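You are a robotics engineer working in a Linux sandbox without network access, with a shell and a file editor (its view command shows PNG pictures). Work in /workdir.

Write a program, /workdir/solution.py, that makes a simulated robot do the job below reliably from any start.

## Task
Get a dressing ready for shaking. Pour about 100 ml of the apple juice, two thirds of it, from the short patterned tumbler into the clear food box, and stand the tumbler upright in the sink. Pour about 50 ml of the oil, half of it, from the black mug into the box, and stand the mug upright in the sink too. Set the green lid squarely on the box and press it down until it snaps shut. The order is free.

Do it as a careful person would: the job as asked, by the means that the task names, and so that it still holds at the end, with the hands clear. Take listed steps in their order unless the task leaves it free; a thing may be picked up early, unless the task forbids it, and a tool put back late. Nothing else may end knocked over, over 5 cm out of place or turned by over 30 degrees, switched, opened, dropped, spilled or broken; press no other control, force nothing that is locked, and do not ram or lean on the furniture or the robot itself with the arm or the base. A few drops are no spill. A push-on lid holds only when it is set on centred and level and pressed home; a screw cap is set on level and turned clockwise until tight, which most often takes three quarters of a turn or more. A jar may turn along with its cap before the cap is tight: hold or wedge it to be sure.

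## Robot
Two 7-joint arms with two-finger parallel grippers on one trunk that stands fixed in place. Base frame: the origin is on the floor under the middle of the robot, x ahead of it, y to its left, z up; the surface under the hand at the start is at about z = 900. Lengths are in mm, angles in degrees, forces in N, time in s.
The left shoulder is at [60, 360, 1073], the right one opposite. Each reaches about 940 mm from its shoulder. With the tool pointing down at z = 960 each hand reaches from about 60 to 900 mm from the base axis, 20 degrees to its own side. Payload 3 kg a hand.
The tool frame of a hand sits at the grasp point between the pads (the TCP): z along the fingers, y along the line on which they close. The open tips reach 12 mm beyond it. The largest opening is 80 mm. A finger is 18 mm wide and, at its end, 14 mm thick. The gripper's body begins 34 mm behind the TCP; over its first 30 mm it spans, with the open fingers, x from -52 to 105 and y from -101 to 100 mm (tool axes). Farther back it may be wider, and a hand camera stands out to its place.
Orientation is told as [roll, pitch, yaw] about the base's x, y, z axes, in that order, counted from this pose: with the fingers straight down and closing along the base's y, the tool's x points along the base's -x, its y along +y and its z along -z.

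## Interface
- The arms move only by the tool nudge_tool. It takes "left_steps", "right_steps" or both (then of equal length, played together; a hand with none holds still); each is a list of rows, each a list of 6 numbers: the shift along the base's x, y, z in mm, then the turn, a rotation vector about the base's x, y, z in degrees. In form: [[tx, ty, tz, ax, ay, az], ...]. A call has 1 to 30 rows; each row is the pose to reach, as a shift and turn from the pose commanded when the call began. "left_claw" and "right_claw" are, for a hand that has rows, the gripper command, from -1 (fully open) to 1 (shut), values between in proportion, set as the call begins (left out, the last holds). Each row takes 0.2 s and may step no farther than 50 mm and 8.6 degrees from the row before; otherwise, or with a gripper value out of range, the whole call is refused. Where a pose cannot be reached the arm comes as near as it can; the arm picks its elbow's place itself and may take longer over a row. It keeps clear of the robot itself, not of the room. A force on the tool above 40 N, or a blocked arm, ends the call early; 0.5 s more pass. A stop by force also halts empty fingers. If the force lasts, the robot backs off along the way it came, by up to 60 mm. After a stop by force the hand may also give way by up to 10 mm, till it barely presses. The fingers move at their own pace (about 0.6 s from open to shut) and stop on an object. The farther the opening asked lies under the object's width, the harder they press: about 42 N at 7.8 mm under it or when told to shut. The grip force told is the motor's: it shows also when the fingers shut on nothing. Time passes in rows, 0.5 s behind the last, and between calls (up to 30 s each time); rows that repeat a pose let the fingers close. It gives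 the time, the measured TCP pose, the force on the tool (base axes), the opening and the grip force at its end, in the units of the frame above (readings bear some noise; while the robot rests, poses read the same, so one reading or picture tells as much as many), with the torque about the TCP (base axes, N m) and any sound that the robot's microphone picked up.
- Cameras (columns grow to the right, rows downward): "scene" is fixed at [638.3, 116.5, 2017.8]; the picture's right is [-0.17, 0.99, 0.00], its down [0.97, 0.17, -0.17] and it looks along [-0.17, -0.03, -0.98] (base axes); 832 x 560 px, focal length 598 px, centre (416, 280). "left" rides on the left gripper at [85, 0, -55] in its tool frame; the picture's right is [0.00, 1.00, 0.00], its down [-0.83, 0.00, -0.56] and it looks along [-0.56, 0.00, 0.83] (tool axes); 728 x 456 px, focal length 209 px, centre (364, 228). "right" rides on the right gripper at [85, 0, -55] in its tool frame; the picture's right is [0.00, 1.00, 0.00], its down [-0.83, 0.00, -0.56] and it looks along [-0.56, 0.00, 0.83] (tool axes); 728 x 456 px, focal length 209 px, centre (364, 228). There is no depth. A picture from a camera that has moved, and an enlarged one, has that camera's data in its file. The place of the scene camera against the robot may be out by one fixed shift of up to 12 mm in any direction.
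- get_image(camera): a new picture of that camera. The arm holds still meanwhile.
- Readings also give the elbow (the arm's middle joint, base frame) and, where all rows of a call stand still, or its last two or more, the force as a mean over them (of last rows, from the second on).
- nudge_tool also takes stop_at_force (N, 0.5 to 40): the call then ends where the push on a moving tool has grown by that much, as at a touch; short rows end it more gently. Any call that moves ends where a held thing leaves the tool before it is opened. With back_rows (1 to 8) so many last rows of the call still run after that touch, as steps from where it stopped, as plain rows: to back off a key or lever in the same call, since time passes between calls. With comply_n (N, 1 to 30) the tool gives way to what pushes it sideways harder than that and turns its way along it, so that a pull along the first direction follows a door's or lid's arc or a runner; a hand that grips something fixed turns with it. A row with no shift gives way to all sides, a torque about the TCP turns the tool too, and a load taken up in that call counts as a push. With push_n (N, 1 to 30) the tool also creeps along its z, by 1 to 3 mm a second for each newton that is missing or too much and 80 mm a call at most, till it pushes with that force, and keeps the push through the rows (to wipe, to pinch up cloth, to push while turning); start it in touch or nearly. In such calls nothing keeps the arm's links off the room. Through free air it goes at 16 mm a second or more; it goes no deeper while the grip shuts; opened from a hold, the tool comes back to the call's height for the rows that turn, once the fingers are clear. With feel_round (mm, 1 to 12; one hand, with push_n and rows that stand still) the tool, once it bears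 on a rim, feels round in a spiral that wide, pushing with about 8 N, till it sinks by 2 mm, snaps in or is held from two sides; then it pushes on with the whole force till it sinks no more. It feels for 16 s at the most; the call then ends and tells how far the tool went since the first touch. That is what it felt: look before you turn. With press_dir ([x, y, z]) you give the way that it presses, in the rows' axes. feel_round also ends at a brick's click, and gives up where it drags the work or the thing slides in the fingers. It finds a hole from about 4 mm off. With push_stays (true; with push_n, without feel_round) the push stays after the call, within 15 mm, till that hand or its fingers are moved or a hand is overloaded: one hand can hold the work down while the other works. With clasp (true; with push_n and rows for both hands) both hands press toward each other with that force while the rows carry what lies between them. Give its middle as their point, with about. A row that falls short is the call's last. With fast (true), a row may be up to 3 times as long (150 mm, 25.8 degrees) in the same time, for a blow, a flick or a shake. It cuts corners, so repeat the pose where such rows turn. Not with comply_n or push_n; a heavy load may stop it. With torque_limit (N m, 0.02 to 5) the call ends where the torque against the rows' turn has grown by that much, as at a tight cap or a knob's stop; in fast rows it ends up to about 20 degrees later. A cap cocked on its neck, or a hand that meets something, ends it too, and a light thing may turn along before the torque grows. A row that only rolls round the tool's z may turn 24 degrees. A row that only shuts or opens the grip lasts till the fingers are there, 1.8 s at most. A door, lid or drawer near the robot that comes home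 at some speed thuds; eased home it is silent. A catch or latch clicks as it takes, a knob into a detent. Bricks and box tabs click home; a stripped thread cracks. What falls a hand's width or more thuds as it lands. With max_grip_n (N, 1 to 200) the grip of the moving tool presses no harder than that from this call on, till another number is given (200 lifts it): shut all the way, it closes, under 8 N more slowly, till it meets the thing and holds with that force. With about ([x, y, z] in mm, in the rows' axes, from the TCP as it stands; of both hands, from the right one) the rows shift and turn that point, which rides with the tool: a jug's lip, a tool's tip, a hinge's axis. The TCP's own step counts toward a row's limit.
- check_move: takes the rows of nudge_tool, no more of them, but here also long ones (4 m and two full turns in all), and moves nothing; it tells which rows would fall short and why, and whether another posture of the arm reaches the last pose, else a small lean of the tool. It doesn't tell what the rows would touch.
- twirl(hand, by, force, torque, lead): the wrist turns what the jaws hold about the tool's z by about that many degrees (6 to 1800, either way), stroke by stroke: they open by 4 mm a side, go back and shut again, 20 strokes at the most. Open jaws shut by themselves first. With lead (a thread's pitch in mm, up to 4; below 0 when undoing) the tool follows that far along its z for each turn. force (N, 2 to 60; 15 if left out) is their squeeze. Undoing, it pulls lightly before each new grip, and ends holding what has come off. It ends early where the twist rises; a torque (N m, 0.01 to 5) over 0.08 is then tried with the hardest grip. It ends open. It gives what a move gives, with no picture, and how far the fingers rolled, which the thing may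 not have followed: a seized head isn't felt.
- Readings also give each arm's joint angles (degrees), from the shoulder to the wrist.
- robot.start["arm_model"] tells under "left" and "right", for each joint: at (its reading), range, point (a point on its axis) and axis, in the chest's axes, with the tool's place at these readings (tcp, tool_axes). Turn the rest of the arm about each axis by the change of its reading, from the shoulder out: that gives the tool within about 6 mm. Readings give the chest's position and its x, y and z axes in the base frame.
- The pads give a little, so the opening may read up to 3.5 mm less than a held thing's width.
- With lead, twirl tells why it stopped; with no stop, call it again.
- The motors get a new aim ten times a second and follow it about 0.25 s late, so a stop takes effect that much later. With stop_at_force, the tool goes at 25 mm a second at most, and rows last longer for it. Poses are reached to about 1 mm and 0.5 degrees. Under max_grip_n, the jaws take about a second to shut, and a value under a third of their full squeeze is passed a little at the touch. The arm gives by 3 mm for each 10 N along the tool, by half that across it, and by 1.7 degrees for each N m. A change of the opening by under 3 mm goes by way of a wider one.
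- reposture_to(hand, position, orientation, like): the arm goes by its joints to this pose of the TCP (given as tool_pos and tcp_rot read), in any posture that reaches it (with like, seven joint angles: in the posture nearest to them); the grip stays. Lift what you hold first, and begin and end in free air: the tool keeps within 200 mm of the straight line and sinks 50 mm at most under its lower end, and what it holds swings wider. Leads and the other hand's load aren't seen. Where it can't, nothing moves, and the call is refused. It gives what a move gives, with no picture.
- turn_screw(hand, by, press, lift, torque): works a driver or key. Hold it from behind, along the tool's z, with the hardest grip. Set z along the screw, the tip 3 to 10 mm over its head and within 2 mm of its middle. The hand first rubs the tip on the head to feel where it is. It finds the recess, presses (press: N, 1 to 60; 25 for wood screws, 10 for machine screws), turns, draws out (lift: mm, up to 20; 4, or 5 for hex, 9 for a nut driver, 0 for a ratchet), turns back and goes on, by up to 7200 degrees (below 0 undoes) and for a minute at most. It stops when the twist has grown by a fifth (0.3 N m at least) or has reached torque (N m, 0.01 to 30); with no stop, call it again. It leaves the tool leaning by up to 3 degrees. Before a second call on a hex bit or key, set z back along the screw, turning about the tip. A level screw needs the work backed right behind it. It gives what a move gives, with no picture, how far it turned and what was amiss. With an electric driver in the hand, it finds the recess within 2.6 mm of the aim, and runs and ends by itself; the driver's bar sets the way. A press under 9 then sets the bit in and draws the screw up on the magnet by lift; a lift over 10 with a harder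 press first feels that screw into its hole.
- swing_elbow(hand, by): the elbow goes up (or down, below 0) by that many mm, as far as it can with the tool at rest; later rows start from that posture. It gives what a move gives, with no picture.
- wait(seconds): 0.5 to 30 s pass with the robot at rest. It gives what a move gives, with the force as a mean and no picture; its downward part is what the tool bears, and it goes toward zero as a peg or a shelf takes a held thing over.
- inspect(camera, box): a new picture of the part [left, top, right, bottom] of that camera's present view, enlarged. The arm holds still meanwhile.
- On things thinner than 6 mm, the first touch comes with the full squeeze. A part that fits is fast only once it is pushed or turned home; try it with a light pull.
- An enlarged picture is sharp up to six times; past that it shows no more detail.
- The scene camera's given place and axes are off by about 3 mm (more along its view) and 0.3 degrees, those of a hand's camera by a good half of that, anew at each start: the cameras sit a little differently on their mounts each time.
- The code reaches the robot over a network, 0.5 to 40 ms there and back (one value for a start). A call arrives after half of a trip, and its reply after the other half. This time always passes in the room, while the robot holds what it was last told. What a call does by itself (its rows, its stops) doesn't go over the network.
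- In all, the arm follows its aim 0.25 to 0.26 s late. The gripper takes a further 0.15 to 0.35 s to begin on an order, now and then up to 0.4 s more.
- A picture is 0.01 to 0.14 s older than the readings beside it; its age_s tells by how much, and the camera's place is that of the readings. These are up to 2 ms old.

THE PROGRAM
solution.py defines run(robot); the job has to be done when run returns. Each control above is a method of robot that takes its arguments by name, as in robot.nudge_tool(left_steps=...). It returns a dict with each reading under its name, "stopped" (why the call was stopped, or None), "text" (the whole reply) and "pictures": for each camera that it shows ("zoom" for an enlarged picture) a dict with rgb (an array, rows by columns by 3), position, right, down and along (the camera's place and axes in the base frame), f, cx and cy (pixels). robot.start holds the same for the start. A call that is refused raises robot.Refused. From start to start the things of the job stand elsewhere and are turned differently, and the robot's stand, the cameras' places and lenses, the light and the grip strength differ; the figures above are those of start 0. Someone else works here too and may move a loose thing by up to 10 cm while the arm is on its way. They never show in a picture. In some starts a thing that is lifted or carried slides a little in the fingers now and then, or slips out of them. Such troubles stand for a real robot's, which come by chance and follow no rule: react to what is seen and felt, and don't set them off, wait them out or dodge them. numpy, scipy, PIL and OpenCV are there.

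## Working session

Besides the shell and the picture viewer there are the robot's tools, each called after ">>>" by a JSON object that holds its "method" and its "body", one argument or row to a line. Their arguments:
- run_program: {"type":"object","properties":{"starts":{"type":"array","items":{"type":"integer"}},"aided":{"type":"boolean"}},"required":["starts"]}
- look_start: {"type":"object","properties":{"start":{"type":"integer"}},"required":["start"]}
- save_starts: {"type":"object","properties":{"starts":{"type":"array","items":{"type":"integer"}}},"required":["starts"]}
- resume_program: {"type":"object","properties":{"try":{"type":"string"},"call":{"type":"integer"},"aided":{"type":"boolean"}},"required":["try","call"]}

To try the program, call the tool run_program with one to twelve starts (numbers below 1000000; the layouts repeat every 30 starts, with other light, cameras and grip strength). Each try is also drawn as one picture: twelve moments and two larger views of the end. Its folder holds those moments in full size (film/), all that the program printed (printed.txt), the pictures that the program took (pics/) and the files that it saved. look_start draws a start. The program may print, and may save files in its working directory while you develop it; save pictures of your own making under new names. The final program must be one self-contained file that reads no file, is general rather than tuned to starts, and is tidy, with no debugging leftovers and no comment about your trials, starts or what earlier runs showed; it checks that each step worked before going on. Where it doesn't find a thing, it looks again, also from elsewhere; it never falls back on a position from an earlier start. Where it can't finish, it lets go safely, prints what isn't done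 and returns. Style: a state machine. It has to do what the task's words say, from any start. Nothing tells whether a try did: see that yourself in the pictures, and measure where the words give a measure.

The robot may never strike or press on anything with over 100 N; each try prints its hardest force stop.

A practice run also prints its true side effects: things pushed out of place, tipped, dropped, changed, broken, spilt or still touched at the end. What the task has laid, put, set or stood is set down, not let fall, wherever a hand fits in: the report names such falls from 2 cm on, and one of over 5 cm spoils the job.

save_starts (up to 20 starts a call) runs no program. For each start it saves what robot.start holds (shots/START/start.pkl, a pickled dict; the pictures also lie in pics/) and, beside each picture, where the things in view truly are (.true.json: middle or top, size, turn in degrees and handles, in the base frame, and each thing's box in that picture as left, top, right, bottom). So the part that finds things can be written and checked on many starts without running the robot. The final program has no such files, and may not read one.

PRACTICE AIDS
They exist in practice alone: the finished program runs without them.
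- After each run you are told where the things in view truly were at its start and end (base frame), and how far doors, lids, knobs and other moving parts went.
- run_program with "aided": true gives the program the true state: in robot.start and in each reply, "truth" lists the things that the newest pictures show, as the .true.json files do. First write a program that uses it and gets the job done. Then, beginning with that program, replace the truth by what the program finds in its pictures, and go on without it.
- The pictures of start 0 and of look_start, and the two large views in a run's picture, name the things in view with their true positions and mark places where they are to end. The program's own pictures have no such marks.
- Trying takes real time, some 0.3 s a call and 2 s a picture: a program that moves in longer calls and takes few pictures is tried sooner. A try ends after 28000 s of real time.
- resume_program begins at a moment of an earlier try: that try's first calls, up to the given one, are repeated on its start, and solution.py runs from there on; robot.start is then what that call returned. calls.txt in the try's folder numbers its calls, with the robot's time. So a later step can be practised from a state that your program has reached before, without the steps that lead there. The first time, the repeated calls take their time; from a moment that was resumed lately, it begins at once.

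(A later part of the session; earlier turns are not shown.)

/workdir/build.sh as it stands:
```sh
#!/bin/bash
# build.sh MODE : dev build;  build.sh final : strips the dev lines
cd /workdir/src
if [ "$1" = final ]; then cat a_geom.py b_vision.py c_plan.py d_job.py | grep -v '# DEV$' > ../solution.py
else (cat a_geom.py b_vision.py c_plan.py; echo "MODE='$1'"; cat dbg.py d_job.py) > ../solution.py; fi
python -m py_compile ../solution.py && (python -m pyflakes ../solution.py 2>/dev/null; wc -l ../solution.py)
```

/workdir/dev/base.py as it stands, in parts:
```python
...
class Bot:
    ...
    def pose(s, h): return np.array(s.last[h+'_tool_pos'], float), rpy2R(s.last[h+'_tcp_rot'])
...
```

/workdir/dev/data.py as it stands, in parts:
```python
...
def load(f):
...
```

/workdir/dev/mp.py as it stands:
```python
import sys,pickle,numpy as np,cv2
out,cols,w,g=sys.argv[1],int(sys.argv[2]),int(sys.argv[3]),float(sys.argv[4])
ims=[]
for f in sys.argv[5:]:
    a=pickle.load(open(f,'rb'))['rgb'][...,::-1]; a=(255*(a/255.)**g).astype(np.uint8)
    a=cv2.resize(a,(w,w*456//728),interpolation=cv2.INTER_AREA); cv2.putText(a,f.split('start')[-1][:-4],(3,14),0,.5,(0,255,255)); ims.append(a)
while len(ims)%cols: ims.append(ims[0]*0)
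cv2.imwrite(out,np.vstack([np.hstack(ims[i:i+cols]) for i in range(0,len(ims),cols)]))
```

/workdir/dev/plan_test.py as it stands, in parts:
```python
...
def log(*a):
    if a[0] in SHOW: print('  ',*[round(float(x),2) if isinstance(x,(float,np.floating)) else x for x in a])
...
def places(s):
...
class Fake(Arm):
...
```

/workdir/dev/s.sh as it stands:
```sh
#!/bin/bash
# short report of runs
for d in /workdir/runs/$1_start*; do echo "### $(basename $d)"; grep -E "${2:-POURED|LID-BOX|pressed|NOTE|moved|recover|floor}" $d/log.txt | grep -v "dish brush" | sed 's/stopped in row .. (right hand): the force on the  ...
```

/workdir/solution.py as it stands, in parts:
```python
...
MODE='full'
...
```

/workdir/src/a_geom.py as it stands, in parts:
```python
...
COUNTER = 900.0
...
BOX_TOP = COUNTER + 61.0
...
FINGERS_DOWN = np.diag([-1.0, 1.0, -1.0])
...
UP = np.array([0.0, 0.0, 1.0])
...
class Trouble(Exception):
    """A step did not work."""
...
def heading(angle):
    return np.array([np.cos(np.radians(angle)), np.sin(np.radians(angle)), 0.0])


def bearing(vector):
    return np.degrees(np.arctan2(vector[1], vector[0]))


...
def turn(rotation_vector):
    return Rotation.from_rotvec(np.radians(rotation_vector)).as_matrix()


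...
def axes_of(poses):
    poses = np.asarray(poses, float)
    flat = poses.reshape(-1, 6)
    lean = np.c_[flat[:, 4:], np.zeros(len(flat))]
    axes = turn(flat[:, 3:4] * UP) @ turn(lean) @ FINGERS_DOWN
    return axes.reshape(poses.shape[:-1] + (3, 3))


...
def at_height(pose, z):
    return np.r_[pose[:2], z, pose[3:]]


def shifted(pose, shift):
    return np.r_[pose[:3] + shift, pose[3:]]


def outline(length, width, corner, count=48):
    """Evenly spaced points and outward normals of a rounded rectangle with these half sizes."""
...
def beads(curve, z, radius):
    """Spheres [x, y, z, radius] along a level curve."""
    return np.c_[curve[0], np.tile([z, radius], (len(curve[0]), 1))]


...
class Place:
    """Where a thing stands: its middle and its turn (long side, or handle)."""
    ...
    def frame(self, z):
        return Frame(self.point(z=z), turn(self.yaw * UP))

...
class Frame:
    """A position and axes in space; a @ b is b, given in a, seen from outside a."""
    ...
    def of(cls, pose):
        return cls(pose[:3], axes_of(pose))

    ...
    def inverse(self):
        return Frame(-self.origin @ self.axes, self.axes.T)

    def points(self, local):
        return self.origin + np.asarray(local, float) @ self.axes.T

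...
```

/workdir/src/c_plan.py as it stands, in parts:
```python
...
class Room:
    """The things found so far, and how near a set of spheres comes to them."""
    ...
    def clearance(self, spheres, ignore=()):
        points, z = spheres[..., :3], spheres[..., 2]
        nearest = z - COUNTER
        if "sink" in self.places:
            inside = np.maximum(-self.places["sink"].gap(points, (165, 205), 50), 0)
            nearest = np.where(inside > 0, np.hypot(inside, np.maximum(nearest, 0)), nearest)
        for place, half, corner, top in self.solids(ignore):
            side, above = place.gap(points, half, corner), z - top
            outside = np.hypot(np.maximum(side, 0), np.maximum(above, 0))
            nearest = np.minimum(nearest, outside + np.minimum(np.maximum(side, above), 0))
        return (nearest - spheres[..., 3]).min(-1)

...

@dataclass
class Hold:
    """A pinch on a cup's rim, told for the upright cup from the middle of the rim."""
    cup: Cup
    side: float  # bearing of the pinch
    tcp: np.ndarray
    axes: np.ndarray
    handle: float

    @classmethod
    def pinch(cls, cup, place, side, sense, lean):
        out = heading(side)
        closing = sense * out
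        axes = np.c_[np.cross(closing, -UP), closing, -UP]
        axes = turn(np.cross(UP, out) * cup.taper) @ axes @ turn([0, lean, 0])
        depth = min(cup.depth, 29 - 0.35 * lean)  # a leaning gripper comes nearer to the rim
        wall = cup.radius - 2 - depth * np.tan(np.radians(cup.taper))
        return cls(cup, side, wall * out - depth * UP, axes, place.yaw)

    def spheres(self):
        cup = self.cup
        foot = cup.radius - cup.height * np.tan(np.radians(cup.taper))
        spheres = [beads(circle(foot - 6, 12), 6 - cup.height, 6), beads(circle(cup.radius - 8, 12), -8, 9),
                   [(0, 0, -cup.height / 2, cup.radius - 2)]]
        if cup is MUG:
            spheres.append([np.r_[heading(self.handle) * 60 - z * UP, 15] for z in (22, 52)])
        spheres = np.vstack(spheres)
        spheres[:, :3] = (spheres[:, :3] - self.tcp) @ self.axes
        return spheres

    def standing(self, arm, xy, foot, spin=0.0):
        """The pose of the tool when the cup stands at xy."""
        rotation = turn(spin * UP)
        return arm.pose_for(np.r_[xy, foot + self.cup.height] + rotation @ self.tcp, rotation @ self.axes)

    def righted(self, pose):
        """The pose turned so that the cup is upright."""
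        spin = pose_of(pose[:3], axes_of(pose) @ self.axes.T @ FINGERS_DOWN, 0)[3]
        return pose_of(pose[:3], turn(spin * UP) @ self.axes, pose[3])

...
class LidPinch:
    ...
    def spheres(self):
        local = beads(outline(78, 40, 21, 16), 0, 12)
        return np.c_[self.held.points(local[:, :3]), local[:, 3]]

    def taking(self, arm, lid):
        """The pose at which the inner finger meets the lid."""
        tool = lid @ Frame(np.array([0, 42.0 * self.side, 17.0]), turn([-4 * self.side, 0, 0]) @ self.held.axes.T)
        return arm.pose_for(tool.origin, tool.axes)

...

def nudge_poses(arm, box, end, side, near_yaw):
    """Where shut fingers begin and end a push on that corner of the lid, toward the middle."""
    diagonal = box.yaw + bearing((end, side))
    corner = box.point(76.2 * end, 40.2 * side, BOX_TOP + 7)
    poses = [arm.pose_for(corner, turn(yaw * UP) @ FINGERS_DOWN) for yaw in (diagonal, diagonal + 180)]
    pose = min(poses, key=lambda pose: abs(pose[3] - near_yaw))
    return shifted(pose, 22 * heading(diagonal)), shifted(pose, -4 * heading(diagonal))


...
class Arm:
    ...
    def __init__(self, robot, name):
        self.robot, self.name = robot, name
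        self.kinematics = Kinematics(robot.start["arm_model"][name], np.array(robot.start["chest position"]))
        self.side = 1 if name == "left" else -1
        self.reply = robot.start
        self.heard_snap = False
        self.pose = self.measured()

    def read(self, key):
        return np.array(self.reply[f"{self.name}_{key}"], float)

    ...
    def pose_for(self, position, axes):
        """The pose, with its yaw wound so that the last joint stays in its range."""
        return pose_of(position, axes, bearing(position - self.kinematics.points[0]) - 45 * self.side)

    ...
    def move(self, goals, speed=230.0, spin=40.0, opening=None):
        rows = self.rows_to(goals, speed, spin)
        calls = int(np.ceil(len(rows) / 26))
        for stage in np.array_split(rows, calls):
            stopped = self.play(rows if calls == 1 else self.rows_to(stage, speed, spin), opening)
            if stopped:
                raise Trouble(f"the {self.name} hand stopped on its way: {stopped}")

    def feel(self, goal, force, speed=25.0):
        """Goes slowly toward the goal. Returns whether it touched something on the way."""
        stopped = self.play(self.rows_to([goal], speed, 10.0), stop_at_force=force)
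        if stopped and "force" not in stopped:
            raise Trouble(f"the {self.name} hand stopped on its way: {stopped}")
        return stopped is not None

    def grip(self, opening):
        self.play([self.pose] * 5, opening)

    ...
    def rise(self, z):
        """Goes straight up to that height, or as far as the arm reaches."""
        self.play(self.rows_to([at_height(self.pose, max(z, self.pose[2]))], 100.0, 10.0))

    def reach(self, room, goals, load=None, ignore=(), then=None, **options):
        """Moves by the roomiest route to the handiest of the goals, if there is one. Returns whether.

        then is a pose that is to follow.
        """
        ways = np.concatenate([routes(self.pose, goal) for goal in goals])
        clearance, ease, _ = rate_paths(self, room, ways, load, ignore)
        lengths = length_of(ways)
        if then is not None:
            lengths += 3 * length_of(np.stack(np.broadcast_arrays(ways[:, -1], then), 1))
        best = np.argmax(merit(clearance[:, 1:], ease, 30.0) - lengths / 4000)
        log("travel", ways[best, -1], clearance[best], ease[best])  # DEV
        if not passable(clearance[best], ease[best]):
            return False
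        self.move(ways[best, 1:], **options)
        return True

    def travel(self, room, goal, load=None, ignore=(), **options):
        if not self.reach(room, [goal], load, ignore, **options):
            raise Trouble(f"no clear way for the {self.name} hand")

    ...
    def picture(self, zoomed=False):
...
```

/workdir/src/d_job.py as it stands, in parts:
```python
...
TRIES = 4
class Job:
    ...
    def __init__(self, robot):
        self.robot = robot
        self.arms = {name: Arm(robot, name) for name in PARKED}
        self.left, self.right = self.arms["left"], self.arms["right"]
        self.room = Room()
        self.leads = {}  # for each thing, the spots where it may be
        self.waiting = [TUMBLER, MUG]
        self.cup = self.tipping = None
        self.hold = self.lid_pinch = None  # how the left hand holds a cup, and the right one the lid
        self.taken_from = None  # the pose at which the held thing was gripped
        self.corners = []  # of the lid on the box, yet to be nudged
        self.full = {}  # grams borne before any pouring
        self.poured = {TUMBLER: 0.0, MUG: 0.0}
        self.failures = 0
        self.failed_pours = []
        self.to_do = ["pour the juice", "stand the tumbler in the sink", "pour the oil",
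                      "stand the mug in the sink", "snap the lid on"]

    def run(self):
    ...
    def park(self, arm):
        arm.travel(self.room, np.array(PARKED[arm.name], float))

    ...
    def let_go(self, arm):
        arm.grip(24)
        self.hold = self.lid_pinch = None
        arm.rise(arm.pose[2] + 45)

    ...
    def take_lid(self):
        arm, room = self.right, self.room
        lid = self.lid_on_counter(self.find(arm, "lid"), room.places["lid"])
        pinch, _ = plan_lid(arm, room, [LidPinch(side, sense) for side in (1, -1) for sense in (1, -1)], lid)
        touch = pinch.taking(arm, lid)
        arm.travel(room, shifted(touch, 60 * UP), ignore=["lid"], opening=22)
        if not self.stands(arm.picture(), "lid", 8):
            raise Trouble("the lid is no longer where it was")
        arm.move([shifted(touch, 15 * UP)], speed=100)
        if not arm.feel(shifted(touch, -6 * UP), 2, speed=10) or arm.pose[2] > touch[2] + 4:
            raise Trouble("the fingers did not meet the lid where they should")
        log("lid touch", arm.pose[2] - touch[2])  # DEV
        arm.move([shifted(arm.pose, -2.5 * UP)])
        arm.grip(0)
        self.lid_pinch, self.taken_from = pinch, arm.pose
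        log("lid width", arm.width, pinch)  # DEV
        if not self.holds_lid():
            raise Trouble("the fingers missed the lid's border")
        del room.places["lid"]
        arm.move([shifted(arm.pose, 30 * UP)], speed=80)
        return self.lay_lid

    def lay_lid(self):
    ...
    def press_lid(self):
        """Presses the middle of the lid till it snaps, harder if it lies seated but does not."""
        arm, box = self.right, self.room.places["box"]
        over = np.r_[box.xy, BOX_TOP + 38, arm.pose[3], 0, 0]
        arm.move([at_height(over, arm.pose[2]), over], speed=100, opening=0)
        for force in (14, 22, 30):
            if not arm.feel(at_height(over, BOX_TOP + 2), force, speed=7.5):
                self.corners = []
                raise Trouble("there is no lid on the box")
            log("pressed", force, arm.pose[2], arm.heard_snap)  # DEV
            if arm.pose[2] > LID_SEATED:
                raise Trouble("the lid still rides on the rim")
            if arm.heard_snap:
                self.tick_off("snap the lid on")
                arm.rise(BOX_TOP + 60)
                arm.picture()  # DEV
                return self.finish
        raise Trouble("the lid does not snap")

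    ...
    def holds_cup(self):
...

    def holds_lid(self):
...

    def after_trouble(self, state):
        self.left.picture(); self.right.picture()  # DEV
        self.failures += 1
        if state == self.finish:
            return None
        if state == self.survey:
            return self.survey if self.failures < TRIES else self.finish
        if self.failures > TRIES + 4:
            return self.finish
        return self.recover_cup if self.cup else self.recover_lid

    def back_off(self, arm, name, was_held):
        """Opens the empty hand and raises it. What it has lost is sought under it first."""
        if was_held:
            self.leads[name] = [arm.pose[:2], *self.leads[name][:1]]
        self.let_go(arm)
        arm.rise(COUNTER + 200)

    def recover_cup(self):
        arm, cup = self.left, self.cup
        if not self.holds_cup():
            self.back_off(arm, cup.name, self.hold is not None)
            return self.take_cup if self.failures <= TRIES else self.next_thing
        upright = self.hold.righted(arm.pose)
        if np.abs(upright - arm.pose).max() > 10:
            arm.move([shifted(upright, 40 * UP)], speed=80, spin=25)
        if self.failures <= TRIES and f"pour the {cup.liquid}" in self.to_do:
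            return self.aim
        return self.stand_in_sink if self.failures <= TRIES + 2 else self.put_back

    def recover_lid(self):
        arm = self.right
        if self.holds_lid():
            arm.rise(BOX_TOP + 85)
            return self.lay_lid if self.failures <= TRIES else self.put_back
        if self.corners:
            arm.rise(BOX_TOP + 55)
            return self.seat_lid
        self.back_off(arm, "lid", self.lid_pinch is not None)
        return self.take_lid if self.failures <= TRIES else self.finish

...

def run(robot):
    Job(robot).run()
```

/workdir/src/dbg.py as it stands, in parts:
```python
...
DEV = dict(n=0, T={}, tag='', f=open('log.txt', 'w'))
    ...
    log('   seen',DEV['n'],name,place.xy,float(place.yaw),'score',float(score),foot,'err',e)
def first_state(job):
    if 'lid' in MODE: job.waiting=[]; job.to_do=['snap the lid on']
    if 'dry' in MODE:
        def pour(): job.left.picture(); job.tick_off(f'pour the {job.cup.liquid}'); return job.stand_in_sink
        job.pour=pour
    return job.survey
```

```bash
cd /workdir && sed -n '/== take_lid/,$p' runs/030_start26/log.txt | grep -v "^travel\|lidplan" | cut -c1-190; dev/s.sh 030 "POURED|pressed|floor|lid touch" 100
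```

```text
== take_lid 335.5
   seen 15 lid [ 387.1 -369.3] 90.0 score 0.63 900.0 err (array([-2.9,  1.7,  0. ]), 3)
   seen 15 lid [ 387.1 -368.3] 90.68 score 0.97 3.08 err (array([-2.9,  2.7,  0.7]), 3)
   seen 16 lid [ 392.  -371.7] 89.0 score 0.58 stands err (array([ 2. , -0.7, -1. ]), 3)
lid touch 3.52
lid width 11.0 LidPinch(side=-1, sense=-1)
== lay_lid 350.9
   seen 17 box [ 361.9 -183.6] 6.9 score 0.46 900.0 err [ 2.9 -1.6  0.9]
   seen 17 lid [322.  -77.8] 6.77 score 0.7 7.74 err (array([1. , 0.2, 0.8]), 4)
lid set 2.09
   LID-BOX 18 a -7.4 v 5.8 z 968.0 dyaw 1.0 tilt 9 lidyaw -173.0
== seat_lid 371.6
pushed 0.0 False
   moved food box [ 359. -182.  930.] -> [ 357. -180.  930.] -173.0 tilt 0
   LID-BOX 19 a -1.0 v 0.1 z 965.0 dyaw 1.0 tilt 4 lidyaw -172.0
== press_lid 382.5
pressed 14 981.7 False
pressed 22 981.2 False
  NOTE t 394.2 ['heard: snap', 'stops so far: 1, the hardest at 40 N'] stopped in row 11 (right hand): the force on the tool passed its limit at 40 N (the readin [ 362.8 -182.6  976.4]
pressed 30 976.4 True
  NOTE t 395.7 ['stops so far: 1, the hardest at 40 N'] None [ 363.4 -182.5 1021.1]
   moved food box [ 357. -180.  930.] -> [ 358. -178.  930.] -172.0 tilt 0
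   LID-BOX 20 a 0.0 v 0.0 z 959.0 dyaw -1.0 tilt 0 lidyaw -173.0
== finish 395.7
  NOTE t 397.0 ['stops so far: 1, the hardest at 40 N'] None [ 449.6  430.2 1220. ]
  NOTE t 402.3 ['stops so far: 1, the hardest at 40 N'] None [ 330.  -639.7 1279.2]
### 030_start14
POURED tumbler 61.0 48.03 full 485.22
POURED tumbler 71.0 101.94 full 485.22
floor 9.0
POURED mug 62.0 5.54 full 380.22
POURED mug 72.0 45.43 full 380.22
POURED mug 73.08 55.4 full 380.22
floor -0.15
lid touch -0.18
### 030_start19
POURED tumbler 61.0 74.98 full 488.79
POURED tumbler 66.0 83.8 full 488.79
POURED tumbler 69.24 96.55 full 488.79
floor 0.2
POURED mug 62.0 8.31 full 379.71
POURED mug 71.83 47.09 full 379.71
floor 1.4
lid touch 3.62
lid touch -0.28
pressed 14 976.3 True
### 030_start20
POURED tumbler 61.0 56.36 full 487.77
POURED tumbler 69.73 95.57 full 487.77
floor -0.6
POURED mug 62.0 11.08 full 382.26
POURED mug 71.18 49.86 full 382.26
floor 0.6
lid touch 0.12
pressed 14 976.3 True
### 030_start21
POURED tumbler 61.0 52.93 full 487.26
POURED tumbler 70.41 92.14 full 487.26
POURED tumbler 71.99 106.84 full 487.26
floor -0.2
POURED mug 62.0 14.96 full 384.81
POURED mug 70.27 49.31 full 384.81
floor 1.1
lid touch -0.38
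pressed 14 977.5 True
### 030_start22
POURED tumbler 61.0 61.26 full 488.79
POURED tumbler 68.75 91.65 full 488.79
POURED tumbler 70.42 104.39 full 488.79
floor -0.5
POURED mug 62.0 9.42 full 379.71
POURED mug 71.57 47.09 full 379.71
floor 0.6
lid touch -0.38
pressed 14 976.5 True
### 030_start23
POURED tumbler 61.0 63.22 full 482.67
POURED tumbler 68.36 87.72 full 482.67
POURED tumbler 70.81 97.53 full 482.67
floor 10.8
POURED mug 62.0 1.11 full 380.22
POURED mug 72.0 42.1 full 380.22
POURED mug 73.86 48.75 full 380.22
floor 2.9
lid touch 0.22
pressed 14 976.3 True
### 030_start24
POURED tumbler 61.0 52.93 full 484.2
POURED tumbler 70.41 98.02 full 484.2
floor 0.0
POURED mug 62.0 11.63 full 378.7
POURED mug 71.05 43.77 full 378.7
POURED mug 72.52 50.41 full 378.7
floor 0.6
lid touch -0.08
pressed 14 976.3 True
### 030_start25
POURED tumbler 61.0 68.61 full 491.34
POURED tumbler 67.28 95.08 full 491.34
floor 1.5
POURED mug 62.0 9.97 full 384.3
POURED mug 71.44 56.51 full 384.3
floor 1.7
lid touch -0.28
pressed 14 976.3 True
### 030_start26
POURED tumbler 61.0 57.34 full 484.71
POURED tumbler 69.53 102.43 full 484.71
floor -0.6
POURED mug 62.0 11.63 full 379.71
POURED mug 71.05 52.63 full 379.71
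floor 1.05
lid touch 3.52
pressed 14 981.7 False
pressed 22 981.2 False
pressed 30 976.4 True
### 030_start4
POURED tumbler 61.0 61.26 full 488.79
POURED tumbler 68.75 87.72 full 488.79
POURED tumbler 71.2 105.37 full 488.79
floor 2.5
POURED mug 62.0 16.07 full 381.75
POURED mug 70.0 39.33 full 381.75
POURED mug 72.52 42.66 full 381.75
POURED mug 74.25 57.06 full 381.75
floor 10.5
lid touch -0.08
pressed 14 977.4 True
```

```bash
cd /workdir && ls runs/030_start14 | tr '\n' ' '; tail -48 runs/030_start14/calls.txt | head -24; python dev/mp.py /tmp/m.png 2 728 0.7 runs/030_start14/15_*.pkl runs/030_start14/19_*.pkl runs/030_start14/20_*.pkl runs/030_start14/22_*.pkl; python - <<'E'
import pickle
d=pickle.load(open('/workdir/runs/030_start14/22_take_lid.pkl','rb'))
print(d['reply']);print([t for t in d['truth'] if t['name']=='lid'])
E
```

```text
01_survey.pkl 02_survey.pkl 03_survey.pkl 04_take_cup.pkl 05_take_cup.pkl 06_take_cup.pkl 07_take_cup.pkl 08_aim.pkl 09_stand_in_sink.pkl 10_take_cup.pkl 11_take_cup.pkl 12_take_cup.pkl 13_aim.pkl 14_stand_in_sink.pkl 15_take_lid.pkl 16_take_lid.pkl 17_lay_lid.pkl 18_lay_lid.pkl 19_take_lid.pkl 20_take_lid.pkl 21_take_lid.pkl 22_take_lid.pkl 23_take_lid.pkl 24_take_lid.pkl 25_take_lid.pkl 26_take_lid.pkl 27_take_lid.pkl 28_take_lid.pkl 29_take_lid.pkl 30_take_lid.pkl 31_take_lid.pkl 32_take_lid.pkl 33_take_lid.pkl 34_take_lid.pkl calls.txt film film.png log.txt pics printed.txt solution.py 82 395.4 s nudge_tool
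83 397.1 s nudge_tool
84 397.1 s inspect
85 401.8 s nudge_tool
86 406.1 s nudge_tool
87 406.1 s get_image
88 407.7 s nudge_tool
89 410.8 s nudge_tool
90 410.8 s get_image
91 410.8 s get_image
92 412.8 s nudge_tool
93 414.3 s nudge_tool
94 416.6 s nudge_tool
95 419.2 s nudge_tool
96 419.2 s inspect
97 421.7 s nudge_tool
98 421.7 s get_image
99 423.3 s nudge_tool
100 426.4 s nudge_tool
101 426.4 s get_image
102 426.4 s get_image
103 428.0 s nudge_tool
104 429.5 s nudge_tool
105 431.8 s nudge_tool
{'time': 410.8, 'left_tool_pos': [448.2, 430.6, 1221.2], 'left_tcp_rot': [-0.1, 0.3, 0.2], 'left_wrist_force': [0.6, 0.4, -1.0], 'left_torque': [-0.02, 0.0, -0.02], 'left_grip_width': 23.8, 'left_grip_force': 0.0, 'left_joint angles': [-50.5, -35.1, 29.7, 125.0, 16.5, 86.9, -26.4], 'left_elbow': [12.1, 239.4, 1375.4], 'right_tool_pos': [392.6, -336.3, 923.1], 'right_tcp_rot': [-4.0, -2.7, 81.9], 'right_wrist_force': [0.4, -0.2, -0.2], 'right_torque': [-0.01, 0.01, 0.02], 'right_grip_width': 21.9, 'right_grip_force': 0.1, 'right_joint angles': [42.5, -31.8, -48.5, 168.0, -37.7, 35.9, -52.8], 'right_elbow': [11.6, -486.9, 1370.3], "right joints allow a turn about the tool's z of": [240.0, -180.0]}
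[{'name': 'lid', 'centre': [435.0, -336.0, 908.0], 'size': [170.0, 98.0, 17.0], 'yaw': -99.0, 'tilt': 180, 'foot_top_z': [900.0, 917.0]}]
```

View /tmp/m.png

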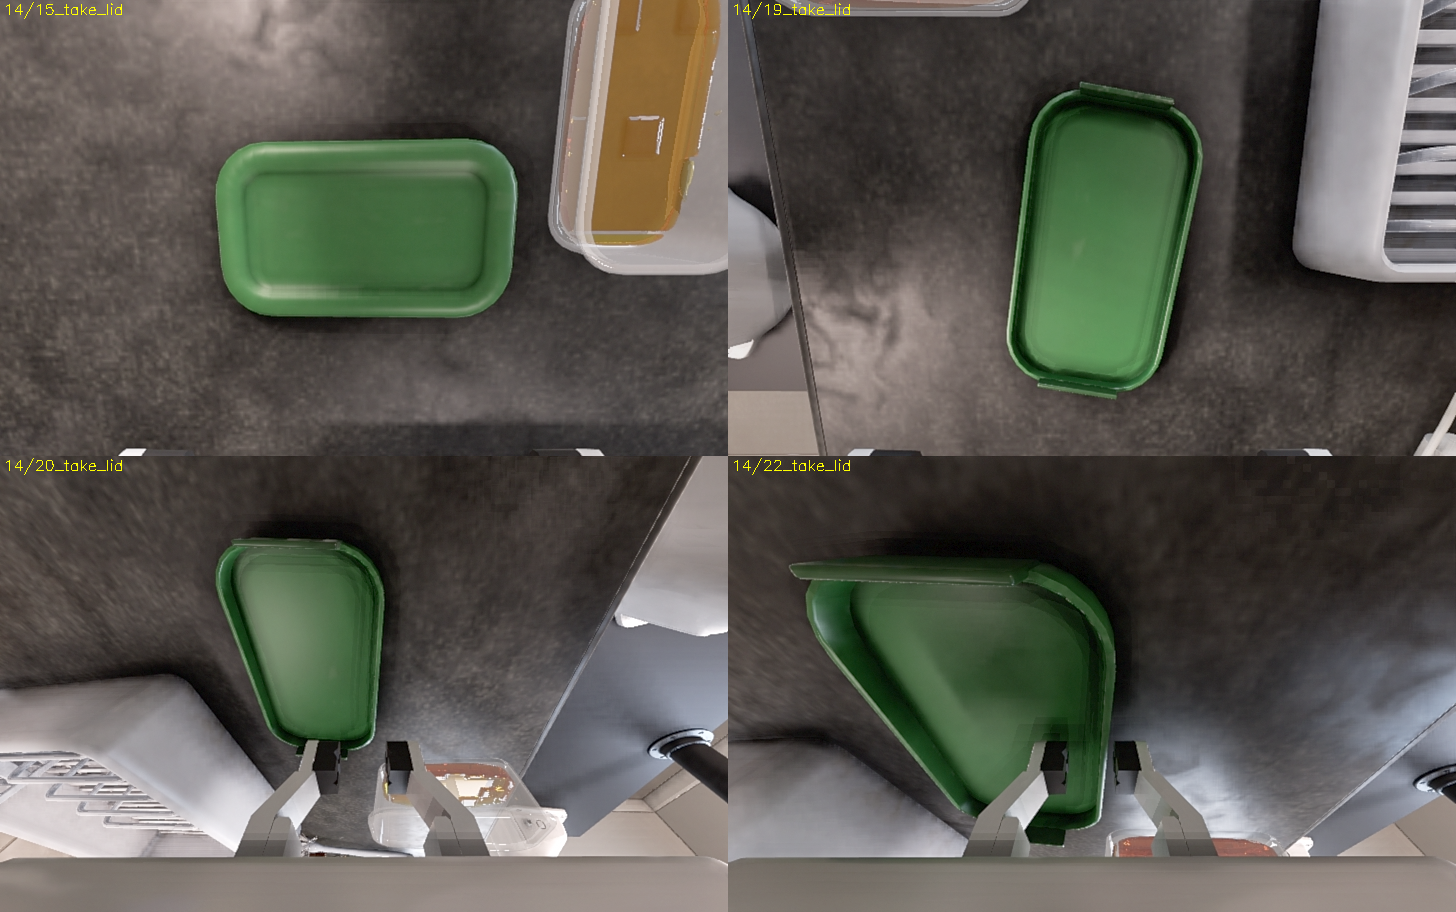

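```bash
cd /workdir && cp -r src /tmp/src_030 && python - <<'E'
def sub(f,a,b,n=1):
    s=open(f).read(); assert s.count(a)>=1,(f,a); s=s.replace(a,b) if n==0 else s.replace(a,b,n); open(f,'w').write(s)
P='src/c_plan.py';J='src/d_job.py'
sub(P,'''        nearest = z - COUNTER
        if "sink" in self.places:''','''        nearest = z - (0.0 if "counter" in ignore else COUNTER)
        if "sink" in self.places:''')
sub(P,'''@dataclass
class LidPinch:''','''def lid_spheres(held):
    local = beads(outline(78, 40, 21, 16), 0, 12)
    return np.c_[held.points(local[:, :3]), local[:, 3]]


@dataclass
class LidPinch:''')
sub(P,'''        local = beads(outline(78, 40, 21, 16), 0, 12)
        return np.c_[self.held.points(local[:, :3]), local[:, 3]]
''','''        return lid_spheres(self.held)
''')
sub(P,'np.array([0, 42.0 * self.side, 17.0])','np.array([0, 43.0 * self.side, 16.7])')
sub(P,'''def nudge_poses(''','''@dataclass
class Turnover:
    """Righting a lid that lies upside down.

    The right hand offers it by the skirt; the left one pinches a corner top and bottom, and rolls it over.
    """
    side: int  # of the right tool's y, to which the lid stands out
    roll: int = 0  # 1 or -1: whether the left tool's y points up as it pinches; 0 till then

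    MEETING = np.array([470.0, -70.0, 1150.0])
    OUT = 115.0  # bearing of the offered corner
    CORNER = 55.0  # its angle to the lid's long side

    @property
    def held(self):
        """The lid's frame in the right tool's frame."""
        return Frame(np.array([0, 48.0 * self.side, 8.0]), np.eye(3))

    def spheres(self):
        return lid_spheres(self.held)

    def offering(self, arm):
        axes = turn((self.OUT - self.CORNER * self.side) * UP) @ FINGERS_DOWN
        bend = self.held.points([-55.6, 18.8 * self.side, 0])
        return arm.pose_for(self.MEETING - 19 * heading(self.OUT) - axes @ bend, axes)

    def nearing(self, arm):
        """Poses of the left hand in front of the corner."""
        position = self.MEETING + 70 * heading(self.OUT)
        return [arm.pose_for(position, axes_of([0, 0, 0, self.OUT + 90 * roll, 90 * roll, 0])) for roll in (1, -1)]

    def laying(self, arm, xy):
        """Poses of the left hand at which the righted lid slopes down to the counter near xy."""
        return [arm.pose_for(np.r_[xy + shift, COUNTER + 89] - 55 * heading(toward),
                             axes_of([0, 0, 0, toward + 90 * self.roll, -56 * self.roll, 0]))
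                for toward in range(-150, -29, 20) for shift in ((0, 0), (40, 0), (0, -60))]


def nudge_poses(''')
sub(P,'''then=None, **options):
        """Moves by the roomiest route to the handiest of the goals, if there is one. Returns whether.

        then is a pose that is to follow.
''','''then=None, short=0.0, **options):
        """Moves by the roomiest route to the handiest of the goals, if there is one. Returns whether.

        then is a pose that is to follow; short is how far above the goal to stop.
''')
sub(P,'self.move(ways[best, 1:], **options)','self.move([*ways[best, 1:-1], shifted(ways[best, -1], short * UP)], **options)')
sub(J,'ignore=["lid"], opening=22)','ignore=["lid"], opening=30)')
sub(J,'''        if not arm.feel(shifted(touch, -6 * UP), 2, speed=10) or arm.pose[2] > touch[2] + 4:
            raise Trouble("the fingers did not meet the lid where they should")
        log("lid touch", arm.pose[2] - touch[2])  # DEV
        arm.move([shifted(arm.pose, -2.5 * UP)])
        arm.grip(0)
        self.lid_pinch, self.taken_from = pinch, arm.pose
        log("lid width", arm.width, pinch)  # DEV
        if not self.holds_lid():
            raise Trouble("the fingers missed the lid's border")
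        del room.places["lid"]
        arm.move([shifted(arm.pose, 30 * UP)], speed=80)
        return self.lay_lid
''','''        if not arm.feel(shifted(touch, -17 * UP), 2, speed=10) or arm.pose[2] > touch[2] + 2.5:
            raise Trouble("the fingers did not meet the lid where they should")
        log("lid touch", arm.pose[2] - touch[2])  # DEV
        upside_down = arm.pose[2] < touch[2] - 7
        arm.move([shifted(arm.pose, (1.0 if upside_down else -2.5) * UP)])
        arm.grip(0)
        log("lid width", arm.width, pinch)  # DEV
        self.taken_from = arm.pose
        if upside_down:
            self.turnover = Turnover(-pinch.side * pinch.sense)
        else:
            self.lid_pinch = pinch
            if not self.holds_lid():
                raise Trouble("the fingers missed the lid's border")
        del room.places["lid"]
        arm.move([shifted(arm.pose, 30 * UP)], speed=80)
        return self.pass_lid if upside_down else self.lay_lid

    def pass_lid(self):
        """Passes the lid, which is upside down, from the right hand to the left one."""
        left, right, turnover = self.left, self.right, self.turnover
        right.travel(self.room, turnover.offering(right), turnover.spheres(), speed=130)
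        right.picture()  # DEV
        if not left.reach(self.room, turnover.nearing(left), opening=60):
            raise Trouble("no clear way for the left hand")
        left.picture()  # DEV
        if left.feel(np.r_[turnover.MEETING, left.pose[3:]], 3):
            raise Trouble("the left fingers met something on their way to the lid")
        left.picture()  # DEV
        left.grip(0)
        left.picture(); log("corner width", left.width, left.read("wrist_force"))  # DEV
        if not self.holds_corner():
            raise Trouble("the left fingers missed the lid")
        turnover.roll = int(np.sign(left.pose[4]))
        self.let_go(right)
        self.park(right)
        return self.right_lid

    def right_lid(self):
        """Rolls the lid over and lets it down on the counter, near where it lay."""
        arm, turnover = self.left, self.turnover
        arm.picture()  # DEV
        load = lid_spheres(turnover.in_left_hand(self.right, arm))
        goals = turnover.laying(arm, self.leads["lid"][0])
        if not arm.reach(self.room, goals, load, ["counter"], short=30, speed=130):
            raise Trouble("no room to lay the lid down")
        arm.picture()  # DEV
        arm.feel(shifted(arm.pose, -45 * UP), 1.5, speed=15)
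        arm.picture(); log("laid", arm.pose)  # DEV
        arm.grip(80)
        arm.picture()  # DEV
        self.turnover = None
        toward = heading(bearing(axes_of(arm.pose)[:, 2]))
        self.leads["lid"] = [(arm.pose[:3] + 55 * toward)[:2]]
        arm.move([shifted(arm.pose, -40 * toward)], speed=40)
        arm.picture()  # DEV
        self.park(arm)
        return self.take_lid
''')
sub(P,'''    def laying(self, arm, xy):
        """Poses of the left''','''    def in_left_hand(self, right):
        """The lid's frame in the left tool's frame."""
        pinching = Frame(self.MEETING, axes_of([0, 0, 0, self.OUT + 90 * self.roll, 90 * self.roll, 0]))
        return pinching.inverse() @ Frame.of(self.offering(right)) @ self.held

    def laying(self, arm, xy):
        """Poses of the left''')
sub(J,'turnover.in_left_hand(self.right, arm)','turnover.in_left_hand(self.right)')
sub(J,'''        self.taken_from = None ''','''        self.turnover = None  # set while an upside-down lid is being righted
        self.taken_from = None ''')
sub(J,'''    def after_trouble(''','''    def holds_corner(self):
        return 8 < self.left.width < 28

    def after_trouble(''')
sub(J,'for force in (14, 22, 30):','for force in (14, 21, 28):')
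E
cat > /tmp/ft.py <<'E'
import os; os.environ['SHOW']='travel'
exec(open('/workdir/dev/plan_test.py').read().split("if __name__")[0])
for s,lidxy in ((14,(435,-336)),(6,(490,-420)),(4,(360,-250)),(26,(400,-330)),(28,(560,-300))):
  P=places(s); P['tumbler']=Place(P['sink'].xy+(-60,-100)); P['mug']=Place(P['sink'].xy+(-60,80)); del P['lid']
  rob=types.SimpleNamespace(start=pickle.load(open(f'/workdir/shots/{s}/start.pkl','rb')))
  for side in(1,-1):
    print('==',s,side)
    L,R=Fake(rob,'left'),Fake(rob,'right'); room=Room(); room.places=P
    L.move([np.array((450,430,1220,0,0,0.))]); R.move([np.r_[lidxy[0]+45,lidxy[1],950,90,0,0]])
    T=Turnover(side)
    R.travel(room,T.offering(R),T.spheres())
    print(L.reach(room,T.nearing(L))); L.move([np.r_[T.MEETING,L.pose[3:]]]); T.roll=int(np.sign(L.pose[4])); print('   q',np.degrees(L.joints),np.degrees(R.joints),T.in_left_hand(R).origin)
    print(L.reach(room,T.laying(L,np.array(lidxy,float)),lid_spheres(T.in_left_hand(R)),['counter'])); print('   q',np.degrees(L.joints))
    print(L.reach(room,[np.array((450,430,1220,0,0,0.))]))
E
python /tmp/ft.py
```

```text
== 14 1
   travel [ 508.1 -168.8 1158.    60.     0.     0. ] [ 14.4  61.5 112.6 161.4] [23.8 29.2 40.5 53.6]
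   travel [ 440.4   -6.6 1150.    25.   -90.    -0. ] [200.  167.6 129.3 113.8] [48.2 32.5 25.1 23.5]
True
   q [ 30.5  -9.2  11.3 136.9 145.4  44.2 -61.7] [ 20.  -13.2   2.8 120.4   0.7  72.8 -37.4] [34.8  0.  66.3]
   travel [ 387.4 -368.5  989.  -120.    56.    -0. ] [118.8  59.6  53.8  22.2] [18.7 38.3 21.9 48.2]
True
   q [ 69.7  37.3  -2.2  87.8 -79.7  30.3  12.8]
   travel [ 450.  430. 1220.    0.    0.    0.] [ 34.7  46.2 119.  200. ] [48.2 43.8 39.5 49. ]
True
== 14 -1
   travel [ 521.2 -162.7 1158.   170.     0.     0. ] [-27.   35.3 101.8 160. ] [23.8 29.4 41.8 56.2]
   travel [ 440.4   -6.6 1150.    25.   -90.    -0. ] [200.  167.6 129.3 113.8] [48.2 32.5 25.1 23.5]
True
   q [ 30.5  -9.2  11.3 136.9 145.4  44.2 -61.7] [  34.3  -10.9  -10.3  117.8   -2.    73.  -145.2] [-34.8   0.   66.3]
   travel [ 387.4 -368.5  989.  -120.    56.    -0. ] [118.   36.1  31.6  41.8] [18.6 37.1 36.8 47. ]
True
   q [ 73.2  37.5  -6.9  88.  -77.   28.5  12.3]
   travel [ 450.  430. 1220.    0.    0.    0.] [ 34.7  46.2 119.  200. ] [46.9 44.  39.7 49.2]
True
== 6 1
   travel [ 508.1 -168.8 1158.    60.     0.     0. ] [ 39.4  85.8 118.8 177. ] [34.5 38.4 43.1 53.6]
   travel [ 440.4   -6.6 1150.    25.   -90.    -0. ] [265.5 261.3 187.6 138.3] [48.2 32.4 25.1 23.5]
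True
   q [ 33.2  -9.1   8.7 136.8 145.4  43.9 -62.1] [ 13.7 -13.4   8.5 120.4   2.1  72.9 -38.6] [34.8  0.  66.3]
   travel [ 442.4 -392.5  989.  -120.    56.    -0. ] [ 97.9 114.   65.5  61.4] [18.7 37.4 19.2 38.3]
True
   q [ 66.5  45.5  -2.7  75.5 -72.6  28.2   3.2]
   travel [ 450.  430. 1220.    0.    0.    0.] [ 34.7  75.7 151.3 300. ] [38.8 48.4 41.7 48.9]
True
== 6 -1
   travel [ 521.2 -162.7 1158.   170.     0.     0. ] [ 18.   45.7 103.8 158. ] [34.5 38.6 44.5 56.2]
   travel [ 440.4   -6.6 1150.    25.   -90.    -0. ] [265.5 261.3 187.6 138.3] [48.2 32.4 25.1 23.5]
True
   q [ 33.2  -9.1   8.7 136.8 145.4  43.9 -62.1] [  24.5  -10.7   -1.2  117.8   -0.2   72.9 -146.6] [-34.8   0.   66.3]
   travel [ 442.4 -392.5  989.  -120.    56.    -0. ] [96.8 33.  29.3 61.4] [18.6 37.3 24.  36.9]
True
   q [ 74.6  46.2 -14.7  76.3 -62.9  23.6   0.4]
   travel [ 450.  430. 1220.    0.    0.    0.] [ 34.7  75.7 160.3 300. ] [36.9 46.4 42.3 49.5]
True
== 4 1
   travel [ 508.1 -168.8 1158.    60.     0.     0. ] [ 20.2 231.1 218.1 161.4] [15.1 43.8 52.6 53.6]
   travel [ 440.4   -6.6 1150.    25.   -90.    -0. ] [200.  147.5 132.9 123.2] [48.2 32.7 25.2 23.5]
True
   q [ 26.9  -9.4  14.9 137.  145.4  44.5 -61.2] [ 23.8 -13.2  -0.6 120.4  -0.1  72.8 -36.8] [34.8  0.  66.3]
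   travel [ 312.4 -282.5  989.  -120.    56.    -0. ] [118.7  60.2  42.7  40.4] [18.7 38.7 44.4 61.6]
True
   q [ 56.1  21.6  17.9 112.2 -94.9  38.7  27.5]
   travel [ 450.  430. 1220.    0.    0.    0.] [ 34.7  44.3 128.9 200. ] [61.6 33.9 33.3 48.5]
True
== 4 -1
   travel [ 521.2 -162.7 1158.   170.     0.     0. ] [ 48. 217. 217. 160.] [15.1 43.9 53.9 56.2]
   travel [ 440.4   -6.6 1150.    25.   -90.    -0. ] [200.  147.5 132.9 123.2] [48.2 32.7 25.2 23.5]
True
   q [ 26.9  -9.4  14.9 137.  145.4  44.5 -61.2] [  42.9  -11.3  -18.2  117.8   -3.7   73.  -143.9] [-34.8   0.   66.3]
   travel [ 312.4 -282.5  989.  -120.    56.    -0. ] [117.9  62.5  45.6  40.4] [18.6 37.1 53.4 61.6]
True
   q [ 62.1  21.   11.2 112.2 -93.4  36.8  27.7]
   travel [ 450.  430. 1220.    0.    0.    0.] [ 34.7  44.3 136.8 200. ] [61.6 34.2 33.6 48.7]
True
== 26 1
   travel [ 508.1 -168.8 1158.    60.     0.     0. ] [ 15.5 176.1 145.8 145.3] [18.7 38.5 45.5 53.6]
   travel [ 440.4   -6.6 1150.    25.   -90.    -0. ] [200.  191.8 126.9 101.9] [48.2 32.4 25.1 23.5]
True
   q [ 31.   -9.2  10.8 136.9 145.4  44.1 -61.8] [ 15.6 -13.3   6.9 120.4   1.7  72.9 -38.3] [34.8  0.  66.3]
   travel [ 352.4 -362.5  989.  -120.    56.    -0. ] [96.6 59.6 53.8 16.9] [18.7 38.4 27.9 53.1]
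True
   q [ 69.5  34.3   1.7  92.2 -82.8  33.9  16.4]
   travel [ 450.  430. 1220.    0.    0.    0.] [ 16.9  33.9 132.9 200. ] [53.1 41.7 38.  48.9]
True
== 26 -1
   travel [ 521.2 -162.7 1158.   170.     0.     0. ] [  8.  162.  134.5 133.9] [18.7 38.6 46.8 56.2]
   travel [ 440.4   -6.6 1150.    25.   -90.    -0. ] [200.  191.8 126.9 101.9] [48.2 32.4 25.1 23.5]
True
   q [ 31.   -9.2  10.8 136.9 145.4  44.1 -61.8] [  33.3  -10.9   -9.4  117.8   -1.8   73.  -145.4] [-34.8   0.   66.3]
   travel [ 458.8 -278.3  989.  -200.    56.    -0. ] [96.1 36.3 32.5 21.3] [18.6 30.5 29.  22.7]
True
   q [  12.7   43.5   49.3   97.4   39.4   28.5 -186.8]
   travel [ 450.  430. 1220.    0.    0.    0.] [ 26.8  67.6  99.6 116.6] [23.  23.8 33.2 48.9]
True
== 28 1
   travel [ 508.1 -168.8 1158.    60.     0.     0. ] [ 15.7  54.5 118.8 177. ] [48.2 50.4 50.6 53.6]
   travel [ 440.4   -6.6 1150.    25.   -90.    -0. ] [253.  255.  194.8 147. ] [48.1 32.7 25.2 23.5]
True
   q [ 26.5  -9.4  15.2 137.  145.4  44.5 -61.1] [ 12.2 -13.5   9.9 120.4   2.4  72.9 -38.8] [34.8  0.  66.3]
   travel [ 512.4 -332.5  989.  -120.    56.    -0. ] [128.5 135.1  28.4  43.2] [18.6 37.  33.9 39.5]
True
   q [ 56.6  41.9   0.1  81.4 -80.6  22.1   5.5]
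   travel [ 450.  430. 1220.    0.    0.    0.] [ 34.7  73.4 174.2 307. ] [39.5 48.  42.8 48.6]
True
== 28 -1
   travel [ 521.2 -162.7 1158.   170.     0.     0. ] [ -2.   37.  108.9 177. ] [48.2 51.3 52.2 56.2]
   travel [ 440.4   -6.6 1150.    25.   -90.    -0. ] [253.  255.  194.8 147. ] [48.1 32.7 25.2 23.5]
True
   q [ 26.5  -9.4  15.2 137.  145.4  44.5 -61.1] [  16.6  -10.8    6.1  117.8    1.2   73.  -147.8] [-34.8   0.   66.3]
   travel [ 512.4 -332.5  989.  -120.    56.    -0. ] [128.5  45.8  32.1  45.5] [18.6 38.1 28.6 36. ]
True
   q [ 65.4  42.4 -12.4  82.  -72.   17.2   3.5]
   travel [ 450.  430. 1220.    0.    0.    0.] [ 34.7  73.4 181.8 307. ] [36.  46.7 43.2 49. ]
True
```

```bash
cd /workdir && python - <<'E'
def sub(f,a,b,n=1):
    s=open(f).read(); assert s.count(a)>=1,(f,a); s=s.replace(a,b) if n==0 else s.replace(a,b,n); open(f,'w').write(s)
J='src/d_job.py'
s=open(J).read()
a=s.index('    def after_trouble(');b=s.index('def run(robot):')
s=s[:a]+'''    def after_trouble(self, state):
        self.left.picture(); self.right.picture()  # DEV
        self.failures += 1
        if state == self.finish:
            return None
        if state == self.survey:
            return self.survey if self.failures < TRIES else self.finish
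        if self.failures > TRIES + 4:
            return self.finish
        if self.cup:
            return self.recover_cup
        return self.recover_turnover if self.turnover else self.recover_lid

    def back_off(self, arm, name, was_held):
        """Opens the empty hand and raises it. What it has lost is sought under it first."""
        if was_held:
            self.leads[name] = [arm.pose[:2], *self.leads[name][:1]]
        self.let_go(arm)
        arm.rise(COUNTER + 200)

    def recover_cup(self):
        arm, cup = self.left, self.cup
        if not self.holds_cup():
            self.back_off(arm, cup.name, self.hold is not None)
            return self.take_cup if self.failures <= TRIES else self.next_thing
        upright = self.hold.righted(arm.pose)
        if np.abs(upright - arm.pose).max() > 10:
            arm.move([shifted(upright, 40 * UP)], speed=80, spin=25)
        if self.failures <= TRIES and f"pour the {cup.liquid}" in self.to_do:
            return self.aim
        if self.failures <= TRIES + 2:
            return self.stand_in_sink
        self.put_back(arm, self.hold)
        self.room.places[cup.name] = Place(arm.pose[:2])
        return self.next_thing

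    def recover_lid(self):
        arm = self.right
        if self.holds_lid():
            arm.rise(BOX_TOP + 85)
            if self.failures <= TRIES:
                return self.lay_lid
            self.put_back(arm, self.lid_pinch)
        if self.corners:
            arm.rise(BOX_TOP + 55)
            return self.seat_lid
        self.back_off(arm, "lid", self.lid_pinch is not None)
        return self.take_lid if self.failures <= TRIES else self.finish

    def recover_turnover(self):
        left, turnover = self.left, self.turnover
        if turnover.roll and self.holds_corner():
            if self.failures <= TRIES:
                left.rise(COUNTER + 200)
                return self.right_lid
            left.feel(at_height(left.pose, COUNTER), 2)
        self.leads["lid"].append(turnover.MEETING[:2])
        left.grip(80)
        left.move([shifted(left.pose, -70 * axes_of(left.pose)[:, 2])], speed=80)
        self.park(left)
        if not turnover.roll:
            self.put_back(self.right, turnover)
        self.turnover = None
        return self.recover_lid

    def put_back(self, arm, hold):
        """Sets the held thing down where it was taken from; straight below if there is no way there."""
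        arm.reach(self.room, [shifted(self.taken_from, 35 * UP)], hold.spheres(), speed=130)
        arm.feel(at_height(arm.pose, self.taken_from[2] - 15), 3, speed=15)
        self.let_go(arm)

    def finish(self):
        for arm in self.arms.values():
            self.park(arm)
        return None


'''+s[b:]
open(J,'w').write(s)
sub(J,'''def run(robot):
''','''def run(robot):
    prepare(robot)  # DEV
''')
import pickle
S=pickle.load(open('shots/14/start.pkl','rb'))
open('src/dbg.py','a').write('''def prepare(robot):
    if 'arm_model' not in robot.start: robot.start['arm_model']=%r
'''%S['arm_model'])
sub('src/dbg.py','''def first_state(job):
''','''def first_state(job):
    if 'flip' in MODE:
        job.waiting=[]; job.to_do=['snap the lid on']; A=np.array
        job.room.places={'sink':Place(A([621.,408])),'drainer':Place(A([698.,-177]),90),'box':Place(A([329.,-173]),0),'bottle 1':Place(A([576.,124])),'glass 1':Place(A([710.,125]))}
        job.leads={'lid':[A([429.,-321])]}
        return job.take_lid
''')
E
./build.sh flip; sed -n 74,84p runs/030_start14/calls.txt
```

```text
1464 ../solution.py
74 385.0 s nudge_tool
75 386.9 s nudge_tool
76 388.2 s nudge_tool
77 390.6 s nudge_tool
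78 390.6 s get_image
79 390.6 s get_image
80 392.8 s nudge_tool
81 394.3 s nudge_tool
82 395.4 s nudge_tool
83 397.1 s nudge_tool
84 397.1 s inspect
```

>>> {"method": "resume_program", "body": {
  "try": "030_start14",
  "call": 82,
  "aided": true
}}

```text
start 14: the program ran to its end; ended at 484 s after 60 calls; force stops 0; side effects: food box/cap was dropped, not set down; picture: runs/031_start14/film.png
truly, at the start (base frame, mm): patterned tumbler middle [652.0, 59.0, 946.0], turned -78.0 degrees; food box middle [329.0, -173.0, 930.0], turned 0.0 degrees; sink bowl top [621.0, 408.0, 750.0], turned -90.0 degrees; mug middle [325.0, 323.0, 941.0], turned -3.0 degrees; beer bottle middle [576.0, 124.0, 1004.0], turned -90.0 degrees; tall glass middle [710.0, 125.0, 964.0], turned -82.0 degrees; soap pump middle [868.0, 177.0, 1056.0], slid to -0.0 (shut 0.0, open 11.0); dish drainer middle [698.0, -177.0, 950.0], turned -90.0 degrees; table fork middle [449.0, 162.0, 907.0], turned -17.0 degrees; pump collar middle [872.0, 180.0, 973.0], turned -86.0 degrees; mixer tap spout middle [829.0, 528.0, 1170.0], turned to 24.0 degrees (shut 0.0, open 60.0); tall glass middle [810.0, 128.0, 964.0], turned -65.0 degrees; dish brush middle [489.0, 75.0, 922.0], turned -24.0 degrees; lid middle [390.0, -321.0, 913.0], turned -90.0 degrees; chequered chopping board middle [927.0, 341.0, 1072.0], turned -90.0 degrees; soap dispenser middle [872.0, 180.0, 965.0], turned -86.0 degrees
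truly, at the end (base frame, mm): patterned tumbler middle [568.0, 300.0, 796.0], turned 65.0 degrees; food box middle [329.0, -173.0, 930.0], turned 0.0 degrees; sink bowl top [621.0, 408.0, 750.0], turned -90.0 degrees; mug middle [560.0, 476.0, 791.0], turned 19.0 degrees; sink plug middle [365.0, 630.0, 913.0], turned -90.0 degrees; mixer tap spout middle [829.0, 528.0, 1170.0], turned to 24.0 degrees (shut 0.0, open 60.0); beer bottle middle [576.0, 124.0, 1004.0], turned -90.0 degrees; table fork middle [449.0, 162.0, 907.0], turned -17.0 degrees; funnel middle [605.0, -715.0, 962.0], turned -90.0 degrees
truly, parts that move: soap pump slides from 0 (shut) to 11 (open) mm: -0 at the start, -0 to -0 on the way, -0 at the end; mixer tap spout turns from 0 (shut) to 60 (open) degrees: 24 at the start, 24 to 24 on the way, 24 at the end; relief valve slides from 0 (shut) to 8 (open) mm: -0 at the start, -0 to -0 on the way, -0 at the end; tap lever turns from 0 (shut) to 40 (open) degrees: 0 at the start, 0 to 0 on the way, 0 at the end; sprayer plunger slides from 0 (shut) to 85 (open) mm: 0 at the start, 0 to 0 on the way, 0 at the end
pass_lid: the right hand stopped on its way: stopped in row 14 (right hand): the held thing left the tool; the commanded pose is now the measured one
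take_lid: the lid's outline is not to be made out
take_lid: the lid's outline is not to be made out
take_lid: the lid's outline is not to be made out
take_lid: the lid's outline is not to be made out
Not done: snap the lid on
```

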